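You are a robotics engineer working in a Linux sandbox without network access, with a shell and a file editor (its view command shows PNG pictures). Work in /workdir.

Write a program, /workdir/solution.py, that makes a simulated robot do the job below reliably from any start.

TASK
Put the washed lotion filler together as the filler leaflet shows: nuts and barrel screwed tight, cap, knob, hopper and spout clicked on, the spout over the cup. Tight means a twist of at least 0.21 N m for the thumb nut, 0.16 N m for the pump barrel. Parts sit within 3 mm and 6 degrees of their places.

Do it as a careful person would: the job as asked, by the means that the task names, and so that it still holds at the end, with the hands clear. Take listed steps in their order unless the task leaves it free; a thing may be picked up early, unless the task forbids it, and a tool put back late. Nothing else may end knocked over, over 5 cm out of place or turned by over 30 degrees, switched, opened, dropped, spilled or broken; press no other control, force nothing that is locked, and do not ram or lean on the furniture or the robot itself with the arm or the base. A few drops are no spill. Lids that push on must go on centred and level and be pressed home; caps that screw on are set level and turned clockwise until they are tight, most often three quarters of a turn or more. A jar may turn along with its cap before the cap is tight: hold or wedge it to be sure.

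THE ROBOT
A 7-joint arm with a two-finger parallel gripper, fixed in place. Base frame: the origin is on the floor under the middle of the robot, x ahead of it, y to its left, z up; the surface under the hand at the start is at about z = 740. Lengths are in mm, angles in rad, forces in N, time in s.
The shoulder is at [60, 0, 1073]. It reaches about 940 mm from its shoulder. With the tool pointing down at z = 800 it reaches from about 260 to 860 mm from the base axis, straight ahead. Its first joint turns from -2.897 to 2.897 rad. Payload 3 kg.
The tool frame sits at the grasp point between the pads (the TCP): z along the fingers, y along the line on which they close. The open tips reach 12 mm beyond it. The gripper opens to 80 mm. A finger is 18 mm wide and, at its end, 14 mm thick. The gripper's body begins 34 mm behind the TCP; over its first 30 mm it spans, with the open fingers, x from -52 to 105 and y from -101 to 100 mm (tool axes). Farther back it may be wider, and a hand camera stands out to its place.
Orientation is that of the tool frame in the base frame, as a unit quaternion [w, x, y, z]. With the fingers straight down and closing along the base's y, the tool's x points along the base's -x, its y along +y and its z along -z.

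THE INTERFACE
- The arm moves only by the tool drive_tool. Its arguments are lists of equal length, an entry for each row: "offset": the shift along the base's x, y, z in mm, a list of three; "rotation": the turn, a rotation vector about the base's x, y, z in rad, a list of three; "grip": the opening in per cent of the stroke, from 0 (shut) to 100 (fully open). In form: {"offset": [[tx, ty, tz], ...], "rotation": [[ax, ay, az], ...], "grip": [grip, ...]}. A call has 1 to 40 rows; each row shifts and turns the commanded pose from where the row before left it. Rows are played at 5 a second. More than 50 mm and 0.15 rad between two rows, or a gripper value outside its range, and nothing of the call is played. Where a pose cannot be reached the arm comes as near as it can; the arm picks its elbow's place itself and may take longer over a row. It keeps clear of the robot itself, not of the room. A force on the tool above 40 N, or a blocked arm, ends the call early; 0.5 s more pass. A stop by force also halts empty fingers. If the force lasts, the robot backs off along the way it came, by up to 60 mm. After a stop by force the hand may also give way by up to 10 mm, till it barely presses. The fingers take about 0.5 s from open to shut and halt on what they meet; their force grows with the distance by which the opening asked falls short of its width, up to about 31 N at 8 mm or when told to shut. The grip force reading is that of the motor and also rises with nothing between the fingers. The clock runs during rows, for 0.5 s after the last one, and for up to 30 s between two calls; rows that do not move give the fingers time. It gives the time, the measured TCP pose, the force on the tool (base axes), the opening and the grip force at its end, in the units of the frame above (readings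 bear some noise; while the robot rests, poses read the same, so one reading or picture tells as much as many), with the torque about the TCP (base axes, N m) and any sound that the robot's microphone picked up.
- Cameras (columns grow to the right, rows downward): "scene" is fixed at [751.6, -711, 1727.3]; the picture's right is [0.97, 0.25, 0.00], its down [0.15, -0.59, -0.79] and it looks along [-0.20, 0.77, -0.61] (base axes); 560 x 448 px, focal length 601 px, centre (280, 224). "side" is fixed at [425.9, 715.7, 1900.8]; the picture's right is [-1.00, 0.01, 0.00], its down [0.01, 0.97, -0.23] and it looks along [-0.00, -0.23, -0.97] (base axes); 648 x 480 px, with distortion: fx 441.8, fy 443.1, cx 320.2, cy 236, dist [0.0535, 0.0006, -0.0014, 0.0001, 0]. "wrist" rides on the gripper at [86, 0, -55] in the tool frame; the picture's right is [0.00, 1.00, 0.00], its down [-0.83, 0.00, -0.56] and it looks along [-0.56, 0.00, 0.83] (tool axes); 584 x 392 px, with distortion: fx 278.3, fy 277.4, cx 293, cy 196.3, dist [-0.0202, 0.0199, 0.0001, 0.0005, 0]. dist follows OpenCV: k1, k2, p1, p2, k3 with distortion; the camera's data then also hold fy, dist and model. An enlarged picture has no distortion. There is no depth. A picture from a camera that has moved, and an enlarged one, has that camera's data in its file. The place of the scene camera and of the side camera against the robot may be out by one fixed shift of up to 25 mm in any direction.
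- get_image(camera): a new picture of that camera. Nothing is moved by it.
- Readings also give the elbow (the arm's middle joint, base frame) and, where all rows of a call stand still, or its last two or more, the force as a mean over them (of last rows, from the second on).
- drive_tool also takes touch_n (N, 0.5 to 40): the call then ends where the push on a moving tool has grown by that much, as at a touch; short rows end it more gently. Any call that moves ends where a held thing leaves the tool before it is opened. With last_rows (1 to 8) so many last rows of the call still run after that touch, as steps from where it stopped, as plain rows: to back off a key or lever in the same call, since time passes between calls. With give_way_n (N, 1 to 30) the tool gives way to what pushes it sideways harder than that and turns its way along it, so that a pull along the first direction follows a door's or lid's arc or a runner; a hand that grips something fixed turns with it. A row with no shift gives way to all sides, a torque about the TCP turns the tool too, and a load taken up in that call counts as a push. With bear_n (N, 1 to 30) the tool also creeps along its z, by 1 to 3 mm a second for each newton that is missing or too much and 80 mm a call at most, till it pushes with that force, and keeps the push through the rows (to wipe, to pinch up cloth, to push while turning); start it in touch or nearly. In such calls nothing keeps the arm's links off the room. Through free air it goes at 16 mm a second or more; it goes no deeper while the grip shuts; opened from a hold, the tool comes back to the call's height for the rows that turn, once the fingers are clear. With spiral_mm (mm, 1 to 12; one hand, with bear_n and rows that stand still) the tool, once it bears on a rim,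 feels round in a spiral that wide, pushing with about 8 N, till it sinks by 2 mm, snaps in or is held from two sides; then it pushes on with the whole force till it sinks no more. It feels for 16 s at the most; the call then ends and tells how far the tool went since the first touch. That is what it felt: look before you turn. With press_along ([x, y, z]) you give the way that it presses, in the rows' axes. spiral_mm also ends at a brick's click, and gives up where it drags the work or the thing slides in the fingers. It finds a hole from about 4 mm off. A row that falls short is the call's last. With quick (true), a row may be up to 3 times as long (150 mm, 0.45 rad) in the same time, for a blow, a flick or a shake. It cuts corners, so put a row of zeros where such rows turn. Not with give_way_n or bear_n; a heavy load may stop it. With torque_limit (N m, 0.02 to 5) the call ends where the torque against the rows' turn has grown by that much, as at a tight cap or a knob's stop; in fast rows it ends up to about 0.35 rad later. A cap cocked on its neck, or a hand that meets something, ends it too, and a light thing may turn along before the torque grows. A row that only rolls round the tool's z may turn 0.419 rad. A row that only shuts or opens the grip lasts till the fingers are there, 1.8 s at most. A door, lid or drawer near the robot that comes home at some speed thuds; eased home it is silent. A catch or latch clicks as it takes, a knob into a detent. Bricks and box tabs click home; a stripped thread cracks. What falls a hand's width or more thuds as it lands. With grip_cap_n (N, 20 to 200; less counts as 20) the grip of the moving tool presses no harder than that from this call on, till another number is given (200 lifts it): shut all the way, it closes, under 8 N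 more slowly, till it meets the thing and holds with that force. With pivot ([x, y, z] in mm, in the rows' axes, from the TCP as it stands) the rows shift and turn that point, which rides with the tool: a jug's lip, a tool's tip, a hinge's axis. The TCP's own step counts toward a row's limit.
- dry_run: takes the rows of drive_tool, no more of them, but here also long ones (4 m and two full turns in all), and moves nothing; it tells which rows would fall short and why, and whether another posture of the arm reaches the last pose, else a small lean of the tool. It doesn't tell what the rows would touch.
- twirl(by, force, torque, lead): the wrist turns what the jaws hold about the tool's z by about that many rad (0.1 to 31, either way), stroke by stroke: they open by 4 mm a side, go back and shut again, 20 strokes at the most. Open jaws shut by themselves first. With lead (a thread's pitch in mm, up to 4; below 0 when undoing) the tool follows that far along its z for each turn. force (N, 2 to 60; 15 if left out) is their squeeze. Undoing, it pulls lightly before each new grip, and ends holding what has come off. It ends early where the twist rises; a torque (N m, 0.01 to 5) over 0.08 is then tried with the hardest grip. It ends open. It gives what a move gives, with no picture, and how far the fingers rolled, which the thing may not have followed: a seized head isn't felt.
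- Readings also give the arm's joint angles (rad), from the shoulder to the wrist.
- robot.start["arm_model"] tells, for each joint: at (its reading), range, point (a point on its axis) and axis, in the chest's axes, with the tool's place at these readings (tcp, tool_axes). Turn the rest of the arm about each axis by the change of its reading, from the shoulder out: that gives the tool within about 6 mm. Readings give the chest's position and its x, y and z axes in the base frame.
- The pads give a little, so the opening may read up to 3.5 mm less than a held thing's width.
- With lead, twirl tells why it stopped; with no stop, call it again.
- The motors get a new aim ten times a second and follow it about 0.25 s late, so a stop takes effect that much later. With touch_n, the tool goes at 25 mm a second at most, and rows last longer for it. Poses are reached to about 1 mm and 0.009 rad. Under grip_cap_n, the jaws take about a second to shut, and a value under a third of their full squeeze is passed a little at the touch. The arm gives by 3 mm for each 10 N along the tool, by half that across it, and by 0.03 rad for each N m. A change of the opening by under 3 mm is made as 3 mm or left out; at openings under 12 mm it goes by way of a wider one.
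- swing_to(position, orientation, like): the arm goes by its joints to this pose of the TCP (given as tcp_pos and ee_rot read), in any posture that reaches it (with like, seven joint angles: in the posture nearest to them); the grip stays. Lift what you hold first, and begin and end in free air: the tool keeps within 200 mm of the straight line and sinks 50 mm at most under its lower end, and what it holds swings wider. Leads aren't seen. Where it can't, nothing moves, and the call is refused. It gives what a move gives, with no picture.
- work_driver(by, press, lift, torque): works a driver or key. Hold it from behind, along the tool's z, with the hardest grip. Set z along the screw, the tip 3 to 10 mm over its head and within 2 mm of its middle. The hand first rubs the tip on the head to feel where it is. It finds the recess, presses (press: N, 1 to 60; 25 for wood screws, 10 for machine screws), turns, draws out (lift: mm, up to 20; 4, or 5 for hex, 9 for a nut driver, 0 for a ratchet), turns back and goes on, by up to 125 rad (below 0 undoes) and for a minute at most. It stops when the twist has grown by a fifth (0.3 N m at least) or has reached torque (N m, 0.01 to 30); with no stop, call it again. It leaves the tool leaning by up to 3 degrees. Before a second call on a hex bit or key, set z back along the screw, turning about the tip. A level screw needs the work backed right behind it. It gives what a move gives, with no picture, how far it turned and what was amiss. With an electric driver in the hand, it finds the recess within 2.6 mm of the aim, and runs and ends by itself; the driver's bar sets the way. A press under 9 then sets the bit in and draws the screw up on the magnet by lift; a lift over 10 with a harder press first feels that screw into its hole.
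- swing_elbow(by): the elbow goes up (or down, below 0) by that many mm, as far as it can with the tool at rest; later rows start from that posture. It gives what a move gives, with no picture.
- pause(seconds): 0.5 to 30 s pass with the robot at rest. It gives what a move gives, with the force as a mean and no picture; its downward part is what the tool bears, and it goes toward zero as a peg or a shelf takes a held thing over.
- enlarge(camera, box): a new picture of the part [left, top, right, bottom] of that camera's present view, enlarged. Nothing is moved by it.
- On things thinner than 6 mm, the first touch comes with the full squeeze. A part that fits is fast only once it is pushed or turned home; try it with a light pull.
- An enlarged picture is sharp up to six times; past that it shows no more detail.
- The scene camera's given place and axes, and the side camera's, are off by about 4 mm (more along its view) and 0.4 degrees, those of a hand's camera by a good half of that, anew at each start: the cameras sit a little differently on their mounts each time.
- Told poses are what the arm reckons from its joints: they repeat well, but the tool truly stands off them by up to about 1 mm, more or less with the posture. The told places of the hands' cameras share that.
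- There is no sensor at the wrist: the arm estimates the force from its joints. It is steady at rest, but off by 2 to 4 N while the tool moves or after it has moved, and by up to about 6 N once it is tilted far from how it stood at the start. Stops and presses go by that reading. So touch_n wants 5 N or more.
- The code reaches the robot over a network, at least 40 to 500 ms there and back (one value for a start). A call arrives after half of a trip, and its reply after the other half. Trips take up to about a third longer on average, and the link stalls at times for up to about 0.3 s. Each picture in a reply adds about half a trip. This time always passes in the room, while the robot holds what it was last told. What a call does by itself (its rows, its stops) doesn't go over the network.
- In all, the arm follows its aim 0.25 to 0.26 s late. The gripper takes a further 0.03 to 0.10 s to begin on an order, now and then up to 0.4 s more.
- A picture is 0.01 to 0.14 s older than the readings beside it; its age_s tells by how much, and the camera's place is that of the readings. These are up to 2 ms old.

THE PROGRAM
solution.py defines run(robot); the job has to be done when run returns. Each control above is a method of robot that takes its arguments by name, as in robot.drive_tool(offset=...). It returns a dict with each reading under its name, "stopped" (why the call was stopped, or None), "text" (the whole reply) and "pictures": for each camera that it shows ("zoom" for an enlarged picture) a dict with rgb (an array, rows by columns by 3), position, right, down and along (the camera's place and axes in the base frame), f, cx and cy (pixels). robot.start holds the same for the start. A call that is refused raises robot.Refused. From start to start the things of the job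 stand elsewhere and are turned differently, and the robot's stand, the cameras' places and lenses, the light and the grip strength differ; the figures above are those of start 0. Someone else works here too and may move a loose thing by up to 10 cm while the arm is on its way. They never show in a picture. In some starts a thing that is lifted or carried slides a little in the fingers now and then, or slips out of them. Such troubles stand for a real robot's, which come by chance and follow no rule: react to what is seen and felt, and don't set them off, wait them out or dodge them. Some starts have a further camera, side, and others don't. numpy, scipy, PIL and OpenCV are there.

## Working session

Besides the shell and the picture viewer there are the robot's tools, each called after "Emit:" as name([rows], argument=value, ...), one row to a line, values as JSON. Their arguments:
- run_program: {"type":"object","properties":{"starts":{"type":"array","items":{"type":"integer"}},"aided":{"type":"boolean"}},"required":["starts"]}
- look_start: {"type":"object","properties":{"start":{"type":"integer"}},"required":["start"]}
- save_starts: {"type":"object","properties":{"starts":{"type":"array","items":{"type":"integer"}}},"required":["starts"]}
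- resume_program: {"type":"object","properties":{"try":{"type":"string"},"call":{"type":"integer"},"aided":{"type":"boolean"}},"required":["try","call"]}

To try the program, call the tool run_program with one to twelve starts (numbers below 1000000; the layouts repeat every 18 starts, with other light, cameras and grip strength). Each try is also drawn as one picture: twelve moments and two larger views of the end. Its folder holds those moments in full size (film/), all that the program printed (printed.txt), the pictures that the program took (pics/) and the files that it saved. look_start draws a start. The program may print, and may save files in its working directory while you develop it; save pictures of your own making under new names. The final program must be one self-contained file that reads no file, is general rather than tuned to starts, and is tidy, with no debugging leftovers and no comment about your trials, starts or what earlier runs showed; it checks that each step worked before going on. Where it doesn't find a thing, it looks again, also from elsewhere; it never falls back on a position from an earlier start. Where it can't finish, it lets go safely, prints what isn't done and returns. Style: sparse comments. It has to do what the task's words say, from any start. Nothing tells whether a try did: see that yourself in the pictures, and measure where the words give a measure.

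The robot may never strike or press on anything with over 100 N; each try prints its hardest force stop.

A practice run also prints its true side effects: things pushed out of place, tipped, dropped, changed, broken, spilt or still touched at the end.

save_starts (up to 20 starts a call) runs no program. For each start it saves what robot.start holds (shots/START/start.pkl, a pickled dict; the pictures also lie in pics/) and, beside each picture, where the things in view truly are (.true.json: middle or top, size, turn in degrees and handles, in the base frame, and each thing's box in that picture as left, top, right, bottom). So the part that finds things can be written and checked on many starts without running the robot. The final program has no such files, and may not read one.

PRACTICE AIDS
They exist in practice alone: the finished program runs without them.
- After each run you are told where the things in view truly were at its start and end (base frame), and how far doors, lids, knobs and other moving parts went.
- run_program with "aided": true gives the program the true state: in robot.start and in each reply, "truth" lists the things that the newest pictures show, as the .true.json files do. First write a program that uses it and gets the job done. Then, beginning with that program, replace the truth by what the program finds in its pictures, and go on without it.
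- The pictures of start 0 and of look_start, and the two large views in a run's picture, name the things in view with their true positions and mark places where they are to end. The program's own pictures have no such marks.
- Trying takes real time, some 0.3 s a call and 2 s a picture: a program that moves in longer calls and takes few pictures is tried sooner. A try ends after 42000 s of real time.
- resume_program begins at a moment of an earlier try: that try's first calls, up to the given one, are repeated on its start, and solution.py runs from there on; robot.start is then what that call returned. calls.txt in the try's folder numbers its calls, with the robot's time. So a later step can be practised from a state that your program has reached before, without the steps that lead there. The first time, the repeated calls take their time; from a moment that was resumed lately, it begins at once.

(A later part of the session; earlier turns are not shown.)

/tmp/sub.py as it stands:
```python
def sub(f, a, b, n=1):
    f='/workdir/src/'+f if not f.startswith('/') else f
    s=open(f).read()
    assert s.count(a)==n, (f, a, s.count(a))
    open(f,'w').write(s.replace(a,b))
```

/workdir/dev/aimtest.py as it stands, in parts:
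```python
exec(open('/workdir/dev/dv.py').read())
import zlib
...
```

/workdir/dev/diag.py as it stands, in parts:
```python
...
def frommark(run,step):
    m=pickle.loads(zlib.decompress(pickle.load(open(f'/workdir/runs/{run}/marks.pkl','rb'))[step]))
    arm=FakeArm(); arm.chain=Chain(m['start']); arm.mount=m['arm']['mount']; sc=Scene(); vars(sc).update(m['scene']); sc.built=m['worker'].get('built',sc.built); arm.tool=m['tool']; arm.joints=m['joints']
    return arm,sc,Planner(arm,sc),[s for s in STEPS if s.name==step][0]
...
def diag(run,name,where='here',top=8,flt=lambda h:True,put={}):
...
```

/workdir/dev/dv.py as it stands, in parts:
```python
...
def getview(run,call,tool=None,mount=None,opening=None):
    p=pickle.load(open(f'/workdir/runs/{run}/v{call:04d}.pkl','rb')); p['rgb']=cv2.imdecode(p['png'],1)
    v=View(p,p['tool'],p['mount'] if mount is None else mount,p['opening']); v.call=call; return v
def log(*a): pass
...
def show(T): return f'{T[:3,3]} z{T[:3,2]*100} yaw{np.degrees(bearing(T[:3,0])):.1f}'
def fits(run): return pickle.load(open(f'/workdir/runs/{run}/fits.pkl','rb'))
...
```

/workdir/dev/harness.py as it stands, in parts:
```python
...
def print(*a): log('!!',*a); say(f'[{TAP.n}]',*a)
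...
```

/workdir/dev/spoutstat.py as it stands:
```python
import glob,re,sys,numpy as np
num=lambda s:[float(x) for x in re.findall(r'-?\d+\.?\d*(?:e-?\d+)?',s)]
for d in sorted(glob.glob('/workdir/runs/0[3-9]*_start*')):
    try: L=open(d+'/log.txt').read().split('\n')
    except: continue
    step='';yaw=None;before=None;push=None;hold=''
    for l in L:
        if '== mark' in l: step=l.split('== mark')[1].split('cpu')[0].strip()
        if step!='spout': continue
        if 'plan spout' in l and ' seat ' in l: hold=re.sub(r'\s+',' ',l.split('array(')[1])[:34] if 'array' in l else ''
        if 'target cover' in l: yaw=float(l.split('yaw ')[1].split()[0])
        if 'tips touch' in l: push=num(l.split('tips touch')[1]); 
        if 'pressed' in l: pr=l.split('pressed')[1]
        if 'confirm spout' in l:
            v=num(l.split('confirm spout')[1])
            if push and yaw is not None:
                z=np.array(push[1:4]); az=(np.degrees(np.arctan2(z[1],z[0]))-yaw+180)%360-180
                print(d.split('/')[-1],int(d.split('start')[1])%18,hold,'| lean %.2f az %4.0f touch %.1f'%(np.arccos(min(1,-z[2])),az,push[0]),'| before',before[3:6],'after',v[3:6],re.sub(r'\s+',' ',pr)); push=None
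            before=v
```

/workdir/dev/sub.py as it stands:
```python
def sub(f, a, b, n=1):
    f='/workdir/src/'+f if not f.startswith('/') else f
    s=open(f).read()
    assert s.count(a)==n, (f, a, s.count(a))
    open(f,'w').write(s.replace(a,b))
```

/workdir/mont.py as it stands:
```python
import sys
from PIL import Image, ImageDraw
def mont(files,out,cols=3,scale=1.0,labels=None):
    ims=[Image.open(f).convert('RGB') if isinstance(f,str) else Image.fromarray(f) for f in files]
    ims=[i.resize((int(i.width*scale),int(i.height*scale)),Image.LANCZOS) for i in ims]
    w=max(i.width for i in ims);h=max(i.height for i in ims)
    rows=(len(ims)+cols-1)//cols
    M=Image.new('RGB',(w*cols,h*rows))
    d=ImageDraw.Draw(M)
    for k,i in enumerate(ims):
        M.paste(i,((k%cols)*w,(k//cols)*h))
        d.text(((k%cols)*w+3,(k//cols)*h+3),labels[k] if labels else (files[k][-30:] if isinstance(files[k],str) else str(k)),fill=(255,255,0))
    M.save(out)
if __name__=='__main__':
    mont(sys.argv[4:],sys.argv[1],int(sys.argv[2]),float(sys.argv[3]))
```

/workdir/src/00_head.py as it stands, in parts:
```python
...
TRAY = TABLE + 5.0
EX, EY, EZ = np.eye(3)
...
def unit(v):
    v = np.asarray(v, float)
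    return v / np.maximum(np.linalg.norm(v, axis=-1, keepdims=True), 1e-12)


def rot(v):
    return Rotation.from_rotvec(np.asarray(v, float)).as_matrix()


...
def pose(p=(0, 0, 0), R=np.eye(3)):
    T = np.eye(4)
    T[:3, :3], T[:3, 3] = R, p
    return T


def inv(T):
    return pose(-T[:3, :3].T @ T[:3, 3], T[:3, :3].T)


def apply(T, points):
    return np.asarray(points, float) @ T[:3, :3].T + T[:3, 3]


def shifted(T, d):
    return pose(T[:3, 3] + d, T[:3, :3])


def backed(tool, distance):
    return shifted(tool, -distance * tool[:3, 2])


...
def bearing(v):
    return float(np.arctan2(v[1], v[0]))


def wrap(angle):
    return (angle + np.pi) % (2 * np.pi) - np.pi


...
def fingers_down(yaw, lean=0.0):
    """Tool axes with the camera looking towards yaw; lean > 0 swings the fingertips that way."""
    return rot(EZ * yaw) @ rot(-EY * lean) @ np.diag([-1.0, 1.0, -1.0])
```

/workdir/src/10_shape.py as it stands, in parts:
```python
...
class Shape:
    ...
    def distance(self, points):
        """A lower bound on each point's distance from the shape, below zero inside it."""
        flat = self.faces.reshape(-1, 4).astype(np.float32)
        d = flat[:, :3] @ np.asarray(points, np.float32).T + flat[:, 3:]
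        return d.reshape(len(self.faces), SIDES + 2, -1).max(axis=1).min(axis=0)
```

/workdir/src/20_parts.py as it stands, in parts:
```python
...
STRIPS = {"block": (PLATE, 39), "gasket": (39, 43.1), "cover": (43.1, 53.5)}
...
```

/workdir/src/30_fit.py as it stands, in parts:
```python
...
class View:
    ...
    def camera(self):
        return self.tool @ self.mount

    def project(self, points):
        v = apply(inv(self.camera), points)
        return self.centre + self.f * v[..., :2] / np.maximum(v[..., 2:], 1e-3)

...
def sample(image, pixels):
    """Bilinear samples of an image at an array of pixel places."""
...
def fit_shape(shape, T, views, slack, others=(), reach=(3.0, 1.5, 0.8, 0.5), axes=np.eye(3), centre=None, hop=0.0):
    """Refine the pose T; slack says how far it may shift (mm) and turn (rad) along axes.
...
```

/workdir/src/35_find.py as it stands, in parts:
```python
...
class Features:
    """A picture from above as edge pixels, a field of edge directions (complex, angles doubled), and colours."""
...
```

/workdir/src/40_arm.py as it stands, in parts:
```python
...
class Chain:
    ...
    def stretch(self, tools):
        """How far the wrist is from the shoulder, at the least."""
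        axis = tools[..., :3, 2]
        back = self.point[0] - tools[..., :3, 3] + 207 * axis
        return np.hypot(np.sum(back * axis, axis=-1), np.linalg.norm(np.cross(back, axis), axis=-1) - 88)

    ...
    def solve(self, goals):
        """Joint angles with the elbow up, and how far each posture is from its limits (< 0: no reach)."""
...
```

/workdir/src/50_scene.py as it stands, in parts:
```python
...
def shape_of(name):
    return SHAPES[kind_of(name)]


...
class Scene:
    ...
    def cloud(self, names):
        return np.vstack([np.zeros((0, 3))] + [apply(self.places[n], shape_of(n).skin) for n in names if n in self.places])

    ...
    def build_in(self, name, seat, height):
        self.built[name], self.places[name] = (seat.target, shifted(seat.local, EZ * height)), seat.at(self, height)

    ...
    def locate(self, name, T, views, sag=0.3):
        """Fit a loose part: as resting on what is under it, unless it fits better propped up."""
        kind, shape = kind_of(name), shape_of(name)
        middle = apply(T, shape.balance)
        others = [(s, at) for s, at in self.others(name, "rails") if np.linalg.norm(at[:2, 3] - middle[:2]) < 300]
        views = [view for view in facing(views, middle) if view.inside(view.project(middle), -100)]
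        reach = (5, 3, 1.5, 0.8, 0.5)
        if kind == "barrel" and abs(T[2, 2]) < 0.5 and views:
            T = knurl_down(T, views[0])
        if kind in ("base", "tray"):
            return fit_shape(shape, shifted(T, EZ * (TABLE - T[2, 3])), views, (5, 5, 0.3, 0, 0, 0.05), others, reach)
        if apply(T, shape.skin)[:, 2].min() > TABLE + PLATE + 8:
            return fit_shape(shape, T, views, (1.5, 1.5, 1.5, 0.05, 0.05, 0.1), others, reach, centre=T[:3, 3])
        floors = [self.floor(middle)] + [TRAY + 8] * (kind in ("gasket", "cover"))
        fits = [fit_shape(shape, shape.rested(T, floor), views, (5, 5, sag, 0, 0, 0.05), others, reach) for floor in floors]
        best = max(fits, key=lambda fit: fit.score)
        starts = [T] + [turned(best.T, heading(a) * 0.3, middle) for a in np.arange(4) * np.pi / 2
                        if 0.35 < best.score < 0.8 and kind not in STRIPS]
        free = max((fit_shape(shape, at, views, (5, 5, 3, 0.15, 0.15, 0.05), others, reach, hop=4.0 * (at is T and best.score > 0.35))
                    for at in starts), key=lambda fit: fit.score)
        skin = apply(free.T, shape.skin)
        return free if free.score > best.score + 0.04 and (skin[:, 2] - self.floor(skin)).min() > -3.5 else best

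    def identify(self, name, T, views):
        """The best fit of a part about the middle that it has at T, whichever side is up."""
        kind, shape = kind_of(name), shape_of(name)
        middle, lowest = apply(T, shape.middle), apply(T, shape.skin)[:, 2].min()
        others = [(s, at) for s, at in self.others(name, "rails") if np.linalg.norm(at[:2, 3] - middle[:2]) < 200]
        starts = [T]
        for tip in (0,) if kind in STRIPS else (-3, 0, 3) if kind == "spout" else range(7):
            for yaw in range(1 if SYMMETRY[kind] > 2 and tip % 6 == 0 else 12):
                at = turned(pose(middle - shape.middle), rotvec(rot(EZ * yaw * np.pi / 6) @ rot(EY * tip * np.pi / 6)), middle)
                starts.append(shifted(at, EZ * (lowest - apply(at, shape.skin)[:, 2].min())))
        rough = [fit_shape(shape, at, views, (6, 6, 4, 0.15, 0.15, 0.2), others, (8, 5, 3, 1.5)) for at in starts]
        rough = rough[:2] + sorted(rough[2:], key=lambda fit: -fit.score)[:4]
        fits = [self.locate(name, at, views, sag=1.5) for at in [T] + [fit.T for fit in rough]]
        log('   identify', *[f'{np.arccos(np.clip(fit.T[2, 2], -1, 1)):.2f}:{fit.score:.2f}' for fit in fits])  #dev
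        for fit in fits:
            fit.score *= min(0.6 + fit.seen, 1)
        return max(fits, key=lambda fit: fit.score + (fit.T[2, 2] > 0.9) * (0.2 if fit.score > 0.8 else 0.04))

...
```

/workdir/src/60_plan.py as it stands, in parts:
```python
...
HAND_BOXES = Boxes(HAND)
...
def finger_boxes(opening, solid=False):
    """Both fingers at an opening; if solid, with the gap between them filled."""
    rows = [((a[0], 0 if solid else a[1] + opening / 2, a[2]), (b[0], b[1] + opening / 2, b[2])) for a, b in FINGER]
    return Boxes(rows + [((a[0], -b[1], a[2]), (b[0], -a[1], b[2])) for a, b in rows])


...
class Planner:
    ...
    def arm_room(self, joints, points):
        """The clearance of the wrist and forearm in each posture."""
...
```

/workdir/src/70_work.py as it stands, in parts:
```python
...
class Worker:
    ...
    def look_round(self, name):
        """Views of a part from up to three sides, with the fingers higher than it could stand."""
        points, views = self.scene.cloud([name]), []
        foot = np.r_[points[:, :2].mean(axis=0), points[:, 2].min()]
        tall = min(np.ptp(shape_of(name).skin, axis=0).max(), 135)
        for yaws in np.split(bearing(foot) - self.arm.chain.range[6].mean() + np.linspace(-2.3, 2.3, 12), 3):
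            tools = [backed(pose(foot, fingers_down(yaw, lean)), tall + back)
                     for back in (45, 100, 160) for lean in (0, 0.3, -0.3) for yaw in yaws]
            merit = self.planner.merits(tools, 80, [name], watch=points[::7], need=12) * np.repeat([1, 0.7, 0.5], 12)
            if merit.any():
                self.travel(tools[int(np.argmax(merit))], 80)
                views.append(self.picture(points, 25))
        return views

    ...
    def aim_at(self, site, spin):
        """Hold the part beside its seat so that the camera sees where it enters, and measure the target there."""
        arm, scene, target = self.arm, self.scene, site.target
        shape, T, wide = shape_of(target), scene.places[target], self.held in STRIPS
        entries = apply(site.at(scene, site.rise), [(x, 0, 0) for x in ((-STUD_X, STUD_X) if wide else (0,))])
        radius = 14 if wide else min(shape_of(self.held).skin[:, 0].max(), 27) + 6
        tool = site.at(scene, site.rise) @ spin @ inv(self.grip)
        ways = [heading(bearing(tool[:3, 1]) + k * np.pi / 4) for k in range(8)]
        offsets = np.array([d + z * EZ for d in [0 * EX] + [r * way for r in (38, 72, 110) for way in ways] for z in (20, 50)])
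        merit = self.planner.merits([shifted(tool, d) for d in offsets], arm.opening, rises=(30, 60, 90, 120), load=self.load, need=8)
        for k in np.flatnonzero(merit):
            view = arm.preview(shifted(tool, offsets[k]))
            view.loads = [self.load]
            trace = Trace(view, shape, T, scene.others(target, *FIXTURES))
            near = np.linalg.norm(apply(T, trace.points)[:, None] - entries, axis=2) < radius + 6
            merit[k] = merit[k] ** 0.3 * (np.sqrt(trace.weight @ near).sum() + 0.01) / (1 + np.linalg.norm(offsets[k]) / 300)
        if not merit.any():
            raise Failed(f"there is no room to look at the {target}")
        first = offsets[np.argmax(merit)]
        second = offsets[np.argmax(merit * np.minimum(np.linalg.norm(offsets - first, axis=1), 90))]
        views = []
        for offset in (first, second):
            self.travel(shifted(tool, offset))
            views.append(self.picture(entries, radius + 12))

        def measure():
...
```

View /tmp/f.png

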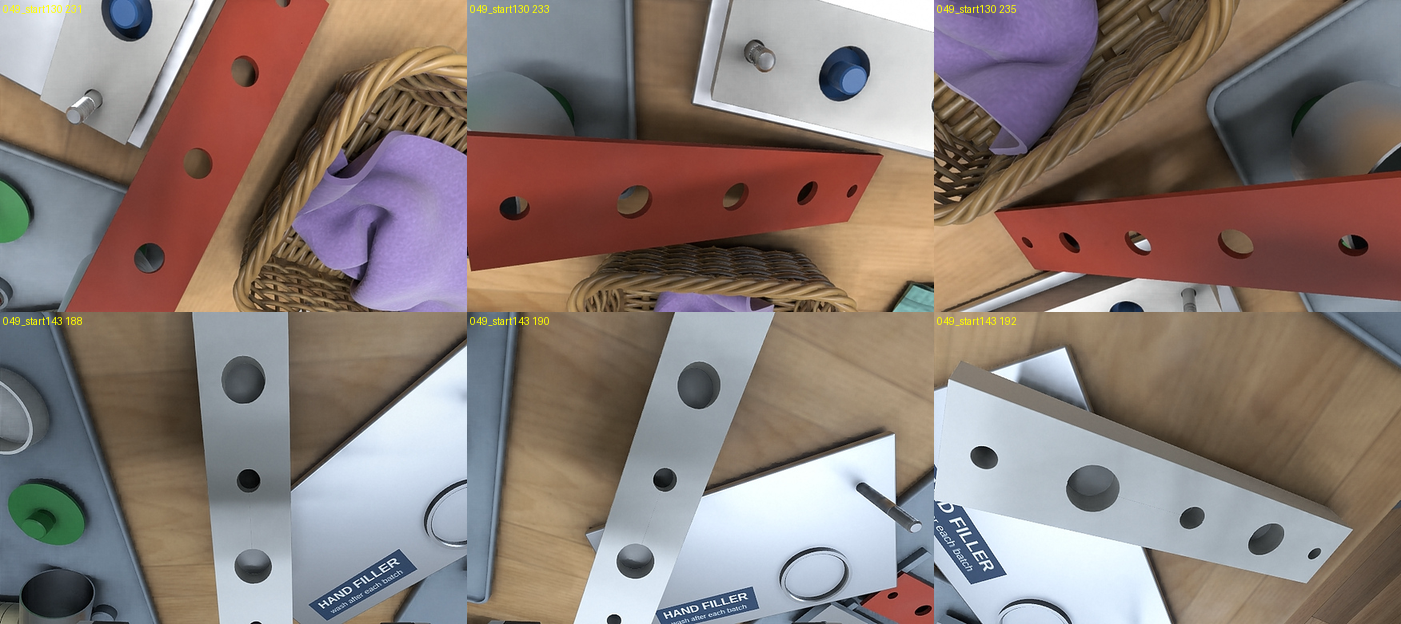

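```bash
cd /workdir && export OMP_NUM_THREADS=1 && cp -r src old/src_049 && cat > dev/proptest.py <<'E'
exec(open('/workdir/dev/dv.py').read())
import time,zlib
def propped(shape, T, views, seed=0):
    rng, pictures = np.random.default_rng(seed), [Features(view) for view in views]
    rows = shape.edges[shape.edges[:, 6] >= 1][::4]
    ends = np.vstack([rows[:, :3], rows[:, :3] + rows[:, 3:6]]) - shape.middle
    corners = shape.skin[ConvexHull(shape.skin).vertices] - shape.middle
    x = np.array([[*apply(T, shape.middle)[:2], TRAY, bearing(T[:3, 0]), 0, 0]])
    for blur, spread in ((8, 1), (8, 0.4), (6, 0.25), (4, 0.15), (3, 0.08), (2, 0.04)):
        x = np.resize(x, (3000, 6))
        x[len(x) // 30:] += spread * rng.normal(size=(2900, 6)) * [30, 30, 8, 0.15, 0.45, 0.25]
        R = Rotation.from_euler("ZYX", x[:, 3:]).as_matrix()
        middles = x[:, :3] - EZ * (R[:, 2] @ corners.T).min(axis=1, keepdims=True)
        score = np.zeros(len(x))
        for picture in pictures:
            at, ahead = np.split(picture.view.project(middles[:, None] + ends @ R.swapaxes(1, 2)), 2, axis=1)
            along = unit(ahead - at) @ [1, 1j] * np.exp(-1j * bearing(picture.view.camera[:3, 0]))
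            score += np.real(sample(cv2.GaussianBlur(picture.field, (0, 0), blur), at) @ [1, 1j] * along ** 2).mean(axis=1)
        best = np.argsort(-score)[:100]
        x = x[best]
    return [pose(middles[k] - R[k] @ shape.middle, R[k]) for k in best[:1]]
if __name__=='__main__':
  for run,name in (('049_start130','gasket'),('049_start143','block')):
    F=[f for f in fits(run) if f[1]==name and len(f[3])==3]
    for f in F[1:9]:
        V=[getview(run,*v) for v in f[3]]; shape=shape_of(name)
        L=[l for l in open(f'/workdir/runs/{run}/log.txt') if l.startswith(f'[{f[3][-1][0]} ') and 'examine' in l][0]
        p=[float(a) for a in L.split('[')[2].split(']')[0].split()]
        T=pose(p,rot(EZ*np.radians(-50 if name=='gasket' else -140)))
        for seed in (0,1):
            t=time.time(); P=propped(shape,T,V,seed)[0]; t=time.time()-t
            g=fit_shape(shape,P,V,(6,6,4,.15,.15,.2),(),(8,5,3,1.5,.8,.5))
            print(run,f[3][-1][0],p,show(g.T),f'{g.score:.2f} {g.seen:.2f} {t:.1f}s')
E
python3 dev/proptest.py
```

```text
049_start130 235 [534.61, 446.81, 740.0] [600.98 459.32 793.21] z[54.28 61.26 57.45] yaw-51.5 0.55 0.65 0.6s
049_start130 235 [534.61, 446.81, 740.0] [579.97 496.97 775.27] z[59.88 52.57 60.42] yaw-55.8 0.52 0.77 0.5s
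049_start130 241 [494.36, 490.45, 753.01] [519.27 451.25 803.4 ] z[-29.99  45.55  83.82] yaw-55.4 0.87 0.75 0.6s
049_start130 241 [494.36, 490.45, 753.01] [527.82 509.44 810.81] z[57.41 60.36 55.32] yaw-29.5 0.49 0.76 0.6s
049_start130 247 [520.67, 476.05, 740.0] [527.05 520.77 800.35] z[58.04 59.13 55.99] yaw-34.0 0.52 0.73 0.6s
049_start130 247 [520.67, 476.05, 740.0] [519.68 527.3  801.2 ] z[57.98 58.63 56.58] yaw-52.2 0.45 0.89 0.5s
049_start130 280 [528.89, 444.32, 740.0] [518.96 450.87 803.58] z[-31.25  44.6   83.87] yaw-55.3 0.79 0.83 0.6s
049_start130 280 [528.89, 444.32, 740.0] [569.74 512.87 757.44] z[61.79 54.75 56.44] yaw-48.1 0.53 0.83 0.5s
049_start130 286 [494.88, 490.97, 753.01] [554.94 491.44 801.15] z[56.92 62.27 53.69] yaw-36.5 0.45 0.72 0.5s
049_start130 286 [494.88, 490.97, 753.01] [522.42 503.53 823.16] z[57.08 60.01 56.04] yaw-21.1 0.49 0.80 0.5s
049_start130 292 [520.67, 476.05, 740.0] [558.89 517.53 772.04] z[58.47 58.22 56.5 ] yaw-43.2 0.53 0.90 0.5s
049_start130 292 [520.67, 476.05, 740.0] [554.7  490.8  802.99] z[57.99 58.62 56.57] yaw-30.7 0.55 0.80 0.5s
049_start130 325 [528.8, 451.14, 753.01] [501.8  386.24 852.61] z[ 69.34 -69.62  18.58] yaw-34.7 0.64 0.58 0.5s
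049_start130 325 [528.8, 451.14, 753.01] [571.82 492.31 783.23] z[65.43 53.78 53.17] yaw-56.7 0.52 0.92 0.5s
049_start130 331 [520.67, 476.05, 740.0] [602.79 459.95 785.9 ] z[57.75 58.76 56.68] yaw-45.7 0.62 0.63 0.5s
049_start130 331 [520.67, 476.05, 740.0] [562.6  500.88 784.26] z[56.96 60.55 55.58] yaw-38.2 0.45 0.82 0.5s
049_start143 192 [309.1, 465.52, 767.99] [193.6  556.24 844.27] z[58.77 56.43 57.98] yaw-118.7 0.63 0.24 0.6s
049_start143 192 [309.1, 465.52, 767.99] [311.76 465.86 776.12] z[-20.85 -24.56  94.67] yaw-135.2 0.79 0.77 0.6s
049_start143 198 [279.07, 541.73, 751.03] [310.14 573.06 800.89] z[ 5.58 79.71 60.12] yaw-137.8 0.49 0.86 0.6s
049_start143 198 [279.07, 541.73, 751.03] [298.64 554.34 826.8 ] z[ 5.41 79.76 60.08] yaw-131.9 0.52 0.83 0.6s
049_start143 204 [314.41, 456.11, 767.99] [311.85 465.76 776.04] z[-21.   -24.14  94.74] yaw-135.2 0.85 0.76 0.7s
049_start143 204 [314.41, 456.11, 767.99] [311.88 465.73 776.04] z[-21.14 -24.01  94.74] yaw-135.2 0.85 0.76 0.7s
049_start143 237 [312.34, 456.82, 775.24] [311.15 466.16 775.66] z[-18.97 -25.08  94.93] yaw-135.1 0.88 0.87 0.6s
049_start143 237 [312.34, 456.82, 775.24] [381.98 502.58 826.69] z[37.42 46.61 80.17] yaw-144.8 0.35 0.55 0.6s
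049_start143 243 [278.75, 541.87, 751.05] [299.95 567.93 808.88] z[ 5.53 79.87 59.92] yaw-133.6 0.47 0.84 0.6s
049_start143 243 [278.75, 541.87, 751.05] [290.81 556.81 824.54] z[ 5.47 79.89 59.89] yaw-128.2 0.51 0.85 0.6s
049_start143 249 [277.28, 624.89, 775.99] [267.85 674.69 818.75] z[67.15 43.13 60.26] yaw-134.7 0.49 0.86 0.6s
049_start143 249 [277.28, 624.89, 775.99] [266.58 665.8  826.6 ] z[67.12 43.13 60.29] yaw-130.9 0.43 0.87 0.6s
049_start143 256 [317.38, 460.19, 768.01] [311.85 465.77 776.05] z[-21.13 -23.87  94.78] yaw-135.1 0.85 0.77 0.6s
049_start143 256 [317.38, 460.19, 768.01] [311.88 465.75 776.05] z[-21.23 -23.77  94.79] yaw-135.1 0.85 0.77 0.6s
049_start143 289 [302.0, 453.47, 776.97] [311.5  466.02 775.46] z[-19.59 -25.08  94.8 ] yaw-135.2 0.87 0.80 0.6s
049_start143 289 [302.0, 453.47, 776.97] [311.47 466.04 775.45] z[-19.49 -25.18  94.8 ] yaw-135.2 0.87 0.80 0.6s
```

```bash
cd /workdir && export OMP_NUM_THREADS=1 && python3 - <<'E'
s=open('dev/proptest.py').read()
a=s.index('def propped'); b=s.index("if __name__")
new='''def propped(shape, T, views, seed=0):
    rng, pictures = np.random.default_rng(seed), [Features(view) for view in views]
    rows = shape.edges[shape.edges[:, 6] >= 1][::4]
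    ends = np.vstack([rows[:, :3], rows[:, :3] + rows[:, 3:6]]) - shape.middle
    x = np.array([[*apply(T, shape.middle)[:2], TRAY, bearing(T[:3, 0]), 0, 0]])
    for blur, spread in ((8, 1), (6, 0.4), (5, 0.3), (4, 0.2), (3, 0.15), (3, 0.08), (2, 0.04)):
        x = np.resize(x, (6000, 6))
        x[200:] += spread * rng.normal(size=(5800, 6)) * [30, 30, 6, 0.12, 0.45, 0.15]
        x[:, 4:] = np.clip(x[:, 4:], [-1, -0.3], [1, 0.3])
        R = Rotation.from_euler("ZYX", x[:, 3:]).as_matrix()
        middles = x[:, :3] - EZ * (R[:, 2] @ (shape.skin - shape.middle).T).min(axis=1, keepdims=True)
        score = np.zeros(len(x))
        for picture in pictures:
            at, ahead = np.split(picture.view.project(middles[:, None] + ends @ R.swapaxes(1, 2)), 2, axis=1)
            along = unit(ahead - at) @ [1, 1j] * np.exp(-1j * bearing(picture.view.camera[:3, 0]))
            score += np.real(sample(cv2.GaussianBlur(picture.field, (0, 0), blur), at) @ [1, 1j] * along ** 2).mean(axis=1)
        best = np.argsort(-score)[:200]
        x = x[best]
    return [pose(middles[k] - R[k] @ shape.middle, R[k]) for k in best[:1]]
'''
open('dev/proptest.py','w').write(s[:a]+new+s[b:])
E
python3 dev/proptest.py
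```

```text
049_start130 235 [534.61, 446.81, 740.0] [519.39 450.89 803.76] z[-29.68  45.87  83.76] yaw-55.5 0.81 0.82 1.2s
049_start130 235 [534.61, 446.81, 740.0] [519.38 450.89 803.78] z[-29.67  45.87  83.76] yaw-55.5 0.81 0.82 1.1s
049_start130 241 [494.36, 490.45, 753.01] [519.26 451.25 803.43] z[-30.02  45.54  83.82] yaw-55.4 0.87 0.75 1.2s
049_start130 241 [494.36, 490.45, 753.01] [519.27 451.25 803.41] z[-29.98  45.55  83.82] yaw-55.4 0.87 0.75 1.2s
049_start130 247 [520.67, 476.05, 740.0] [519.27 451.21 803.84] z[-29.98  45.81  83.68] yaw-55.5 0.88 0.80 1.2s
049_start130 247 [520.67, 476.05, 740.0] [519.27 451.22 803.82] z[-29.96  45.83  83.68] yaw-55.5 0.88 0.80 1.1s
049_start130 280 [528.89, 444.32, 740.0] [518.97 450.87 803.6 ] z[-31.27  44.59  83.87] yaw-55.3 0.79 0.83 1.2s
049_start130 280 [528.89, 444.32, 740.0] [518.97 450.87 803.6 ] z[-31.21  44.64  83.87] yaw-55.3 0.79 0.83 1.1s
049_start130 286 [494.88, 490.97, 753.01] [519.19 451.45 803.74] z[-30.37  45.53  83.7 ] yaw-55.4 0.88 0.75 1.1s
049_start130 286 [494.88, 490.97, 753.01] [519.18 451.45 803.74] z[-30.36  45.53  83.7 ] yaw-55.4 0.88 0.75 1.1s
049_start130 292 [520.67, 476.05, 740.0] [519.34 451.31 803.51] z[-30.31  45.43  83.77] yaw-55.4 0.88 0.80 1.1s
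049_start130 292 [520.67, 476.05, 740.0] [519.35 451.31 803.5 ] z[-30.38  45.37  83.78] yaw-55.4 0.88 0.80 1.1s
049_start130 325 [528.8, 451.14, 753.01] [519.33 451.05 803.7 ] z[-30.35  45.33  83.81] yaw-55.3 0.85 0.86 1.1s
049_start130 325 [528.8, 451.14, 753.01] [519.33 451.05 803.7 ] z[-30.44  45.26  83.82] yaw-55.3 0.85 0.86 1.1s
049_start130 331 [520.67, 476.05, 740.0] [519.3  451.28 803.63] z[-30.11  45.49  83.81] yaw-55.4 0.86 0.80 1.1s
049_start130 331 [520.67, 476.05, 740.0] [519.3  451.28 803.65] z[-30.05  45.55  83.8 ] yaw-55.4 0.86 0.80 1.1s
049_start143 192 [309.1, 465.52, 767.99] [311.74 465.88 776.09] z[-20.76 -24.63  94.67] yaw-135.2 0.79 0.77 1.2s
049_start143 192 [309.1, 465.52, 767.99] [311.74 465.87 776.09] z[-20.77 -24.62  94.67] yaw-135.2 0.79 0.77 1.2s
049_start143 198 [279.07, 541.73, 751.03] [394.16 533.89 828.95] z[25.83 64.91 71.55] yaw-147.2 0.43 0.38 1.2s
049_start143 198 [279.07, 541.73, 751.03] [388.79 540.67 827.62] z[40.77 46.82 78.39] yaw-138.6 0.53 0.38 1.3s
049_start143 204 [314.41, 456.11, 767.99] [311.88 465.73 776.05] z[-21.15 -24.01  94.74] yaw-135.2 0.85 0.76 1.3s
049_start143 204 [314.41, 456.11, 767.99] [311.88 465.73 776.05] z[-21.15 -24.01  94.74] yaw-135.2 0.85 0.76 1.3s
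049_start143 237 [312.34, 456.82, 775.24] [311.76 465.59 775.71] z[-21.37 -22.83  94.99] yaw-135.2 0.89 0.87 1.2s
049_start143 237 [312.34, 456.82, 775.24] [311.16 466.16 775.66] z[-19.   -25.05  94.93] yaw-135.1 0.88 0.87 1.3s
049_start143 243 [278.75, 541.87, 751.05] [385.86 539.52 824.73] z[44.32 46.25 76.79] yaw-137.8 0.66 0.42 1.2s
049_start143 243 [278.75, 541.87, 751.05] [312.03 465.57 775.39] z[-20.72 -23.39  94.99] yaw-135.2 0.82 0.68 1.3s
049_start143 249 [277.28, 624.89, 775.99] [260.35 677.13 825.42] z[67.15 43.1  60.28] yaw-141.7 0.48 0.79 1.3s
049_start143 249 [277.28, 624.89, 775.99] [264.46 668.89 826.75] z[67.13 43.1  60.29] yaw-135.0 0.45 0.82 1.3s
049_start143 256 [317.38, 460.19, 768.01] [311.86 465.77 776.05] z[-21.16 -23.83  94.78] yaw-135.1 0.85 0.77 1.4s
049_start143 256 [317.38, 460.19, 768.01] [311.86 465.76 776.06] z[-21.17 -23.83  94.78] yaw-135.1 0.85 0.77 1.3s
049_start143 289 [302.0, 453.47, 776.97] [311.49 466.02 775.47] z[-19.59 -25.09  94.8 ] yaw-135.2 0.87 0.80 1.2s
049_start143 289 [302.0, 453.47, 776.97] [311.5  466.01 775.47] z[-19.61 -25.07  94.8 ] yaw-135.2 0.87 0.80 1.3s
```

```bash
cd /workdir && export OMP_NUM_THREADS=1 && python3 - <<'E'
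exec(open('/workdir/dev/sub.py').read())
s=open('src/35_find.py').read()
s+='''

def propped(shape, T, views):
    """The pose near T in which a strip most likely leans on something, bred from random ones by their edges."""
    rng, pictures = np.random.default_rng(0), [Features(view) for view in views]
    rows = shape.edges[shape.edges[:, 6] >= 1][::4]
    ends = np.vstack([rows[:, :3], rows[:, :3] + rows[:, 3:6]]) - shape.middle
    x = np.array([[*apply(T, shape.middle)[:2], TRAY, bearing(T[:3, 0]), 0, 0]])
    for blur, spread in ((8, 1), (6, 0.4), (5, 0.3), (4, 0.2), (3, 0.15), (3, 0.08), (2, 0.04)):
        x = np.resize(x, (6000, 6))
        x[200:] += spread * rng.normal(size=x[200:].shape) * [30, 30, 6, 0.12, 0.45, 0.15]
        x[:, 4:] = np.clip(x[:, 4:], [-1, -0.3], [1, 0.3])
        R, score = Rotation.from_euler("ZYX", x[:, 3:]).as_matrix(), np.zeros(len(x))
        middles = x[:, :3] - EZ * (R[:, 2] @ (shape.skin - shape.middle).T).min(axis=1, keepdims=True)
        for picture in pictures:
            at, ahead = np.split(picture.view.project(middles[:, None] + ends @ R.swapaxes(1, 2)), 2, axis=1)
            along = unit(ahead - at) @ [1, 1j] * np.exp(-1j * bearing(picture.view.camera[:3, 0]))
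            score += np.real(sample(cv2.GaussianBlur(picture.field, (0, 0), blur), at) @ [1, 1j] * along ** 2).mean(axis=1)
        best = np.argsort(-score)[:200]
        x = x[best]
    return pose(middles[best[0]] - R[best[0]] @ shape.middle, R[best[0]])
'''
open('src/35_find.py','w').write(s)
sub('50_scene.py','''        starts = [T]
        for tip in''','''        starts = [T, propped(shape, T, views)] if kind in STRIPS else [T]
        for tip in''')
sub('50_scene.py','''            fit.score *= min(0.6 + fit.seen, 1)
''','''            fit.score *= min(0.6 + fit.seen, 1) * (0.8 if kind in STRIPS and abs(fit.T[2, 0]) > 0.15 else 1)
''')
sub('70_work.py','''self.picture(points, 25))''','''self.picture(points, 60 if name in STRIPS else 25))''')
sub('70_work.py','''        offsets = np.array([d + z * EZ for d in [0 * EX] + [r * way for r in (38, 72, 110) for way in ways] for z in (20, 50)])
''','''        asides = [0 * EX] + [r * way for r in (38, 72, 110) + (150, 190) * wide for way in ways]
        offsets = np.array([d + z * EZ for d in asides for z in (20, 50)])
''')
sub('70_work.py','''(1 + np.linalg.norm(offsets[k]) / 300)
''','''(1 + np.linalg.norm(offsets[k]) / 300)
            merit[k] *= min(0.1 + 3 * trace.weight.sum() / trace.total, 1) ** wide
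''')
E
grep -n "tips touch\|push\|!!\|confirm spout\|plan spout\|pressed" runs/049_start144/log.txt | tail -32 | cut -c1-200; cat dev/pushtest.py
```

```text
325:[476 1398s]   tips touch 1.9 [ 0.  0. -1.]
327:[486 1412s]   pressed 1.3 [-0.43 -2.18 18.25] snap
370:[552 1529s]   pressed 1.1 [ 1.28  0.99 19.57] snap
396:[590 1595s] plan spout merit 0.04 via None [510.47 129.72 757.08] z[86.6 50.  -0. ] yaw120.0 (array([-5.97,  0.6 , 19.  ]), 1.57, [12.0, 12.0], [0.88, 0.18, 0.31, 0.17])
410:[614 1649s] plan spout merit 0.04 via cover [426.55 439.54 795.88] z[  0.   0. 100.] yaw134.0 (array([-5.82,  0.58, 24.46]), 0.82, [12.0, 12.0], [0.13, 0.23, 0.22])
428:[642 1707s] plan spout merit 0.08 seat (array([  0.  , -49.03,  59.26]), 0.33, [12.0, 12.0], [0.08])
443:[671 1763s]   confirm spout [ 0.16 -0.66  0.69] [ 2.74 -0.17 -0.07] score 0.96 seen 1.00
445:[672 1763s]   confirm spout [ 0.17 -0.63  0.63] [ 2.74 -0.16 -0.1 ] score 0.95 seen 1.00
447:[672 1763s] !! spout: the spout is not home
477:[720 1890s]   confirm spout [-0.64  1.18  1.02] [ 4.42 -0.68  0.11] score 0.70 seen 0.93
479:[721 1890s]   confirm spout [-1.22  1.26  1.1 ] [ 4.68  0.19 -0.04] score 0.90 seen 0.94
481:[721 1890s] !! spout: the spout is not home
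505:[759 1988s]   confirm spout [-1.16  1.54  1.  ] [ 4.55 -0.01 -0.05] score 0.78 seen 0.93
507:[760 1988s]   confirm spout [-1.2   1.51  1.11] [ 4.66  0.19 -0.04] score 0.88 seen 0.94
510:[760 1988s]   confirm spout [-0.59  0.13  1.11] [ 4.7   0.23 -0.35] score 0.88 seen 0.93
512:[760 1988s] !! spout: the spout is not home
542:[810 2148s]   confirm spout [-0.08 -0.26  1.61] [ 4.6   0.11 -0.42] score 0.68 seen 0.88
549:[818 2200s]   tips touch 0.9 [-0.66 -0.37 -0.66]
551:[823 2207s]   pressed 1.0 [-0.73  0.34  9.49] snap
552:[827 2213s]   confirm spout [-1.01  0.71 -0.97] [-1.32 -0.05 -3.49] score 0.92 seen 0.86
575:[864 2283s]   pressed 1.4 [ 3.9   3.59 15.26] snap
593:[901 2350s]   pressed 0.0 [ 0.41 -1.42 12.76] 
exec(open('/workdir/dev/plantest.py').read().split("if __name__")[0])
class Stop(Exception): pass
for run in S:
    arm,sc,pl=setup(run); job=Job.__new__(Job); job.arm,job.scene,job.planner=arm,sc,pl
    for st in STEPS:
        sc.build_in(st.name,st.seat,0)
        if st.name=='spout': break
    def travel(T,opening):
        z=T[:3,2]; print(int(run.split('start')[1])%18,'lean %.2f az %.0f'%(np.arccos(-z[2]),np.degrees(wrap(bearing(z)-bearing(sc.places['base'][:3,0])))),'align %.2f'%abs(T[:3,1]@sc.places['base'][:3,0]),end=' | '); pl.shunned.append(backed(T,-60)); raise Stop
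    job.travel=travel
    t=time.time()
    for k in range(3):
        try: job.push_home('spout',st.seat,*st.push); print('none')
        except Stop: pass
    print('%.1fs'%((time.time()-t)/3))
```

```bash
cd /workdir && export OMP_NUM_THREADS=1 && cat > dev/pushdiag.py <<'E'
exec(open('/workdir/dev/diag.py').read())
def pushdiag(run,top=8):
    arm,sc,pl,st=frommark(run,'spout'); sc.build_in('spout',st.seat,0); height,opening=st.push; name='spout'
    place=st.seat.at(sc); point=apply(place,EZ*height); rows=[]
    own=apply(sc.places[name],shape_of(name).skin); own=own[own[:,2]>point[2]+8]
    clouds={n:sc.cloud([n]) for n in sc.places if n!=name}; clouds['fence']=sc.fence; allp=np.vstack(list(clouds.values()))
    for lean in (0,-.3,.3,-.5,.5,-.6,.6,-0.7,0.7,-0.85,0.85,-1,1,-1.15,1.15):
        for k in range(48):
            R=fingers_down(bearing(place[:3,0])+k*np.pi/24,lean); t=pose(point-R@[9*np.sign(lean),0,12],R)
            oh,of=HAND_BOXES.distance(apply(inv(t),own)),finger_boxes(opening).distance(apply(inv(t),own)); t=shifted(t,EZ*4)
            if oh<2 or of<-1: continue
            way=np.array([t,shifted(t,EZ*8)]+[backed(t,d) for d in (30,60)]); q,r=arm.chain.solve(way); fb=finger_boxes(opening)
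            hand=min((min(HAND_BOXES.distance(c,w) for w in way),n) for n,c in clouds.items()); fw=min((min(fb.distance(c,w) for w in way),n) for n,c in clouds.items())
            ar=pl.arm_room(q,allp).min(); stretch=arm.chain.stretch(t); az=np.degrees(wrap(bearing(t[:3,2])-bearing(place[:3,0])))
            rows.append((min(hand[0]/3,ar/3,fw[0]/.8,r.min()*30+1,(723-stretch)/3,oh/4,of,3),f'lean {lean} az {az:.0f} own {oh:.1f} {of:.1f} reach {r.min():.2f} st {stretch:.0f} arm {ar:.0f} hand ({hand[1]} {hand[0]:.0f}) fing ({fw[1]} {fw[0]:.1f})'))
    print(run,show(place))
    for r in sorted(rows,key=lambda r:-r[0])[:top]: print('   ',f'{r[0]:.1f}',r[1])
for r in sys.argv[1:]: pushdiag(r,14)
E
python3 dev/pushdiag.py 049_start144 049_start139; python3 dev/pushtest.py; python3 dev/spoutstat.py 2>&1 | tail -30
```

```text
049_start144 [426.55 439.54 792.58] z[  0.   0. 100.] yaw-46.0
    1.5 lean -1.15 az -135 own 25.0 1.5 reach 0.26 st 660 arm 25 hand (hopper 5) fing (barrel 17.6)
    1.1 lean -0.85 az -105 own 25.0 1.1 reach 0.24 st 662 arm 25 hand (cap 7) fing (cap 10.4)
    1.1 lean -1 az -120 own 25.0 1.1 reach 0.08 st 670 arm 25 hand (hopper 11) fing (barrel 13.6)
    1.1 lean 1.15 az 172 own 23.1 1.2 reach 1.01 st 490 arm 25 hand (hopper 3) fing (cover 20.9)
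    1.1 lean -1.15 az 173 own 23.1 1.2 reach 1.01 st 490 arm 25 hand (hopper 3) fing (cover 20.9)
    1.0 lean 1 az -142 own 25.0 1.0 reach 0.69 st 618 arm 25 hand (fence 11) fing (barrel 17.4)
    1.0 lean -1 az -142 own 25.0 1.0 reach 0.69 st 618 arm 25 hand (hopper 18) fing (barrel 17.4)
    1.0 lean -1 az -128 own 25.0 1.0 reach 0.34 st 655 arm 25 hand (hopper 17) fing (barrel 14.6)
    0.9 lean -1 az -135 own 25.0 0.9 reach 0.53 st 637 arm 25 hand (hopper 22) fing (barrel 15.7)
    0.9 lean 1 az -135 own 25.0 0.9 reach 0.53 st 637 arm 25 hand (fence 9) fing (barrel 15.7)
    0.9 lean -0.7 az -112 own 25.0 0.9 reach 0.67 st 623 arm 25 hand (cap 5) fing (cap 9.9)
    0.9 lean 0.7 az -112 own 25.0 0.9 reach 0.67 st 623 arm 25 hand (cap 5) fing (cap 9.9)
    0.9 lean -0.85 az -112 own 25.0 0.9 reach 0.36 st 654 arm 25 hand (cap 14) fing (cap 13.0)
    0.8 lean -0.7 az -120 own 25.0 0.8 reach 0.74 st 613 arm 25 hand (cap 12) fing (barrel 11.5)
049_start139 [335.77 561.19 793.02] z[  0.   0. 100.] yaw133.4
    1.7 lean -1.15 az -128 own 25.0 1.7 reach 0.94 st 483 arm 25 hand (barrel 25) fing (barrel 14.9)
    1.6 lean -1.15 az -120 own 25.0 1.6 reach 0.86 st 465 arm 25 hand (barrel 25) fing (barrel 13.8)
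    1.6 lean -1 az -97 own 25.0 1.6 reach 0.05 st 438 arm 25 hand (cap 8) fing (cap 9.4)
    1.6 lean 1 az -98 own 25.0 1.6 reach 0.05 st 438 arm 25 hand (cap 8) fing (cap 9.4)
    1.5 lean -1.15 az -113 own 25.0 1.5 reach 0.34 st 451 arm 25 hand (barrel 25) fing (barrel 13.0)
    1.5 lean -1.15 az -105 own 25.0 1.5 reach 0.23 st 441 arm 25 hand (cap 22) fing (barrel 13.2)
    1.5 lean 1.15 az -105 own 25.0 1.5 reach 0.23 st 441 arm 25 hand (cap 22) fing (barrel 13.2)
    1.5 lean -1 az -105 own 25.0 1.5 reach 0.26 st 443 arm 25 hand (cap 15) fing (cap 12.1)
    1.5 lean -1.15 az -135 own 25.0 1.5 reach 1.04 st 504 arm 25 hand (cover 24) fing (barrel 16.3)
    1.3 lean -1 az -113 own 25.0 1.3 reach 0.48 st 452 arm 25 hand (cap 21) fing (barrel 12.2)
    1.2 lean -1.15 az -142 own 25.0 1.2 reach 1.04 st 527 arm 25 hand (nut 2 22) fing (barrel 18.3)
    1.2 lean -1.15 az -165 own 25.0 1.2 reach 0.84 st 603 arm 25 hand (nut 2 13) fing (cover 20.9)
    1.2 lean -1.15 az -172 own 25.0 1.2 reach 0.66 st 629 arm 25 hand (nut 2 13) fing (cover 20.9)
    1.2 lean -1.15 az 172 own 23.1 1.2 reach 0.05 st 678 arm 25 hand (nut 2 13) fing (cover 20.9)
1 lean 1.00 az -97 align 0.99 | 1 lean 1.00 az -97 align 0.99 | 1 lean 1.00 az -97 align 0.99 | 0.1s
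9 lean 1.00 az -105 align 0.97 | 9 lean 1.00 az -105 align 0.97 | 9 lean 1.00 az -105 align 0.97 | 0.1s
0 lean 0.85 az -105 align 0.97 | 0 lean 0.85 az -105 align 0.97 | 0 lean 0.85 az -105 align 0.97 | 0.1s
2 lean 1.00 az -105 align 0.97 | 2 lean 1.00 az -105 align 0.97 | 2 lean 1.00 az -105 align 0.97 | 0.1s
3 lean 1.00 az -142 align 0.61 | 3 lean 1.00 az -142 align 0.61 | 3 lean 1.00 az -142 align 0.61 | 0.0s
5 lean 0.85 az -105 align 0.97 | 5 lean 0.85 az -105 align 0.97 | 5 lean 0.85 az -105 align 0.97 | 0.1s
6 lean 1.00 az -105 align 0.97 | 6 lean 1.00 az -105 align 0.97 | 6 lean 1.00 az -105 align 0.97 | 0.1s
8 lean 1.00 az -105 align 0.97 | 8 lean 1.00 az -105 align 0.97 | 8 lean 1.00 az -105 align 0.97 | 0.1s
12 lean 1.00 az -105 align 0.97 | 12 lean 1.00 az -105 align 0.97 | 12 lean 1.00 az -105 align 0.97 | 0.1s
15 lean 1.00 az -105 align 0.97 | 15 lean 1.00 az -105 align 0.97 | 15 lean 1.00 az -105 align 0.97 | 0.1s
13 lean 1.00 az -105 align 0.97 | 13 lean 1.00 az -98 align 0.99 | 13 lean 1.00 az -105 align 0.97 | 0.1s
17 lean 1.00 az -105 align 0.97 | 17 lean 1.00 az -105 align 0.97 | 17 lean 1.00 az -105 align 0.97 | 0.1s
031_start40 4 [ 0. , -30.31, 59.62]), 0.6, [12.0 | lean 0.85 az -127 touch 2.2 | before [2.76, 0.03, -0.49] after [-0.43, 0.24, -4.37]  1.3 [-1.48 -1.16 13.51] 'snap'
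036_start45 9 [ 0. , -49.03, 59.26]), 0.33, [12. | lean 1.00 az -119 touch 1.0 | before [2.66, 0.49, -1.32] after [-0.07, 0.45, -5.29]  1.3 [-0.02 0.69 15.68] snap
036_start45 9 [ 0. , -48.67, 59.41]), 0.46, [12. | lean 1.00 az -104 touch 2.7 | before [2.34, -0.27, -0.15] after [-0.15, 0.37, 0.24]  1.9 [ 0.94 0.02 15.57] snap
038_start117 9 [ 0. , -49.03, 59.26]), 0.33, [12. | lean 1.00 az -119 touch 1.4 | before [2.74, 0.32, -0.56] after [-0.13, -0.18, -1.56]  1.5 [-0.19 0.08 10.56] snap
040_start116 8 [ 0. , -49.4 , 59.16]), 0.2, [12.0 | lean 1.00 az -126 touch 2.1 | before [4.15, -0.0, 0.75] after [-0.39, 0.14, -4.4]  1.3 [-0.21 0.25 15.18] snap
041_start108 0 [ 0. , -49.03, 59.26]), 0.33, [12. | lean 0.85 az -103 touch 1.3 | before [2.62, -0.11, 0.63] after [0.09, -0.02, 0.38]  1.2 [-0.26 -0.73 16.34] snap
041_start117 9 [ 0. , -49.03, 59.26]), 0.33, [12. | lean 1.00 az -104 touch 1.3 | before [2.76, -0.11, -1.1] after [-0.26, -0.26, -2.32]  0.8 [ 1.51 0.66 11.52] snap
041_start125 17 [ 0. , -49.03, 59.26]), 0.33, [12. | lean 1.00 az -107 touch 2.0 | before [2.71, -0.13, -0.03] after [-0.1, 0.09, 0.26]  1.4 [-0.69 1.27 13.67] snap
043_start132 6 [ 0. , -49.4 , 59.16]), 0.2, [12.0 | lean 1.00 az -127 touch 1.5 | before [4.44, -0.28, 0.21] after [-0.03, -0.46, -6.22]  1.3 [ 0.98 -0.81 20.39] snap
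043_start134 8 [ 0. , -49.03, 59.26]), 0.33, [12. | lean 1.00 az -110 touch 2.2 | before [2.21, -0.21, 0.53] after [-0.65, 0.46, 0.52]  1.4 [-0.71 0.61 9.5 ] snap
048_start135 9 [ 0. , -49.03, 59.26]), 0.33, [12. | lean 1.00 az -119 touch 1.0 | before [2.56, 0.75, -1.46] after [0.2, 0.1, -4.47]  1.7 [ 1.04 1.63 11.97] snap
048_start135 9 [ 0. , -49.03, 59.26]), 0.33, [12. | lean 0.00 az  136 touch 0.8 | before [2.2, 0.43, -0.49] after [0.88, -0.72, -0.32]  0.0 [ 0.01 0.23 34.95] 
048_start135 9 [ 0. , -49.03, 59.26]), 0.33, [12. | lean 1.00 az -119 touch 0.9 | before [4.7, 0.75, -0.63] after [-0.47, 0.15, -8.47]  1.2 [1.21 0.75 8.08] snap
048_start135 9 [ 0. , -48.67, 59.41]), 0.46, [12. | lean 1.00 az -119 touch 1.2 | before [2.52, 0.11, -0.3] after [0.1, 0.09, -5.17]  1.8 [-0.04 0.37 13.22] snap
048_start135 9 [ 0. , -49.03, 59.26]), 0.33, [12. | lean 1.00 az -104 touch 2.2 | before [2.36, 0.58, -1.05] after [0.01, -0.05, -1.38]  1.3 [-0.12 0.37 10.68] snap
049_start139 13 [ 0. , -49.03, 59.26]), 0.33, [12. | lean 1.00 az -105 touch 1.8 | before [2.68, 0.63, -1.36] after [0.09, -0.16, -3.04]  1.3 [-0.12 -0.09 13.26] snap
049_start141 15 [ 0. , -49.03, 59.26]), 0.33, [12. | lean 1.00 az -105 touch 1.2 | before [2.64, 0.14, -0.21] after [-0.55, -0.24, -1.43]  1.2 [ 0.55 -1.15 9.37] snap
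049_start144 0 [ 0. , -49.03, 59.26]), 0.33, [12. | lean 0.85 az -105 touch 0.9 | before [4.6, 0.11, -0.42] after [-1.32, -0.05, -3.49]  1.0 [-0.73 0.34 9.49] snap
```

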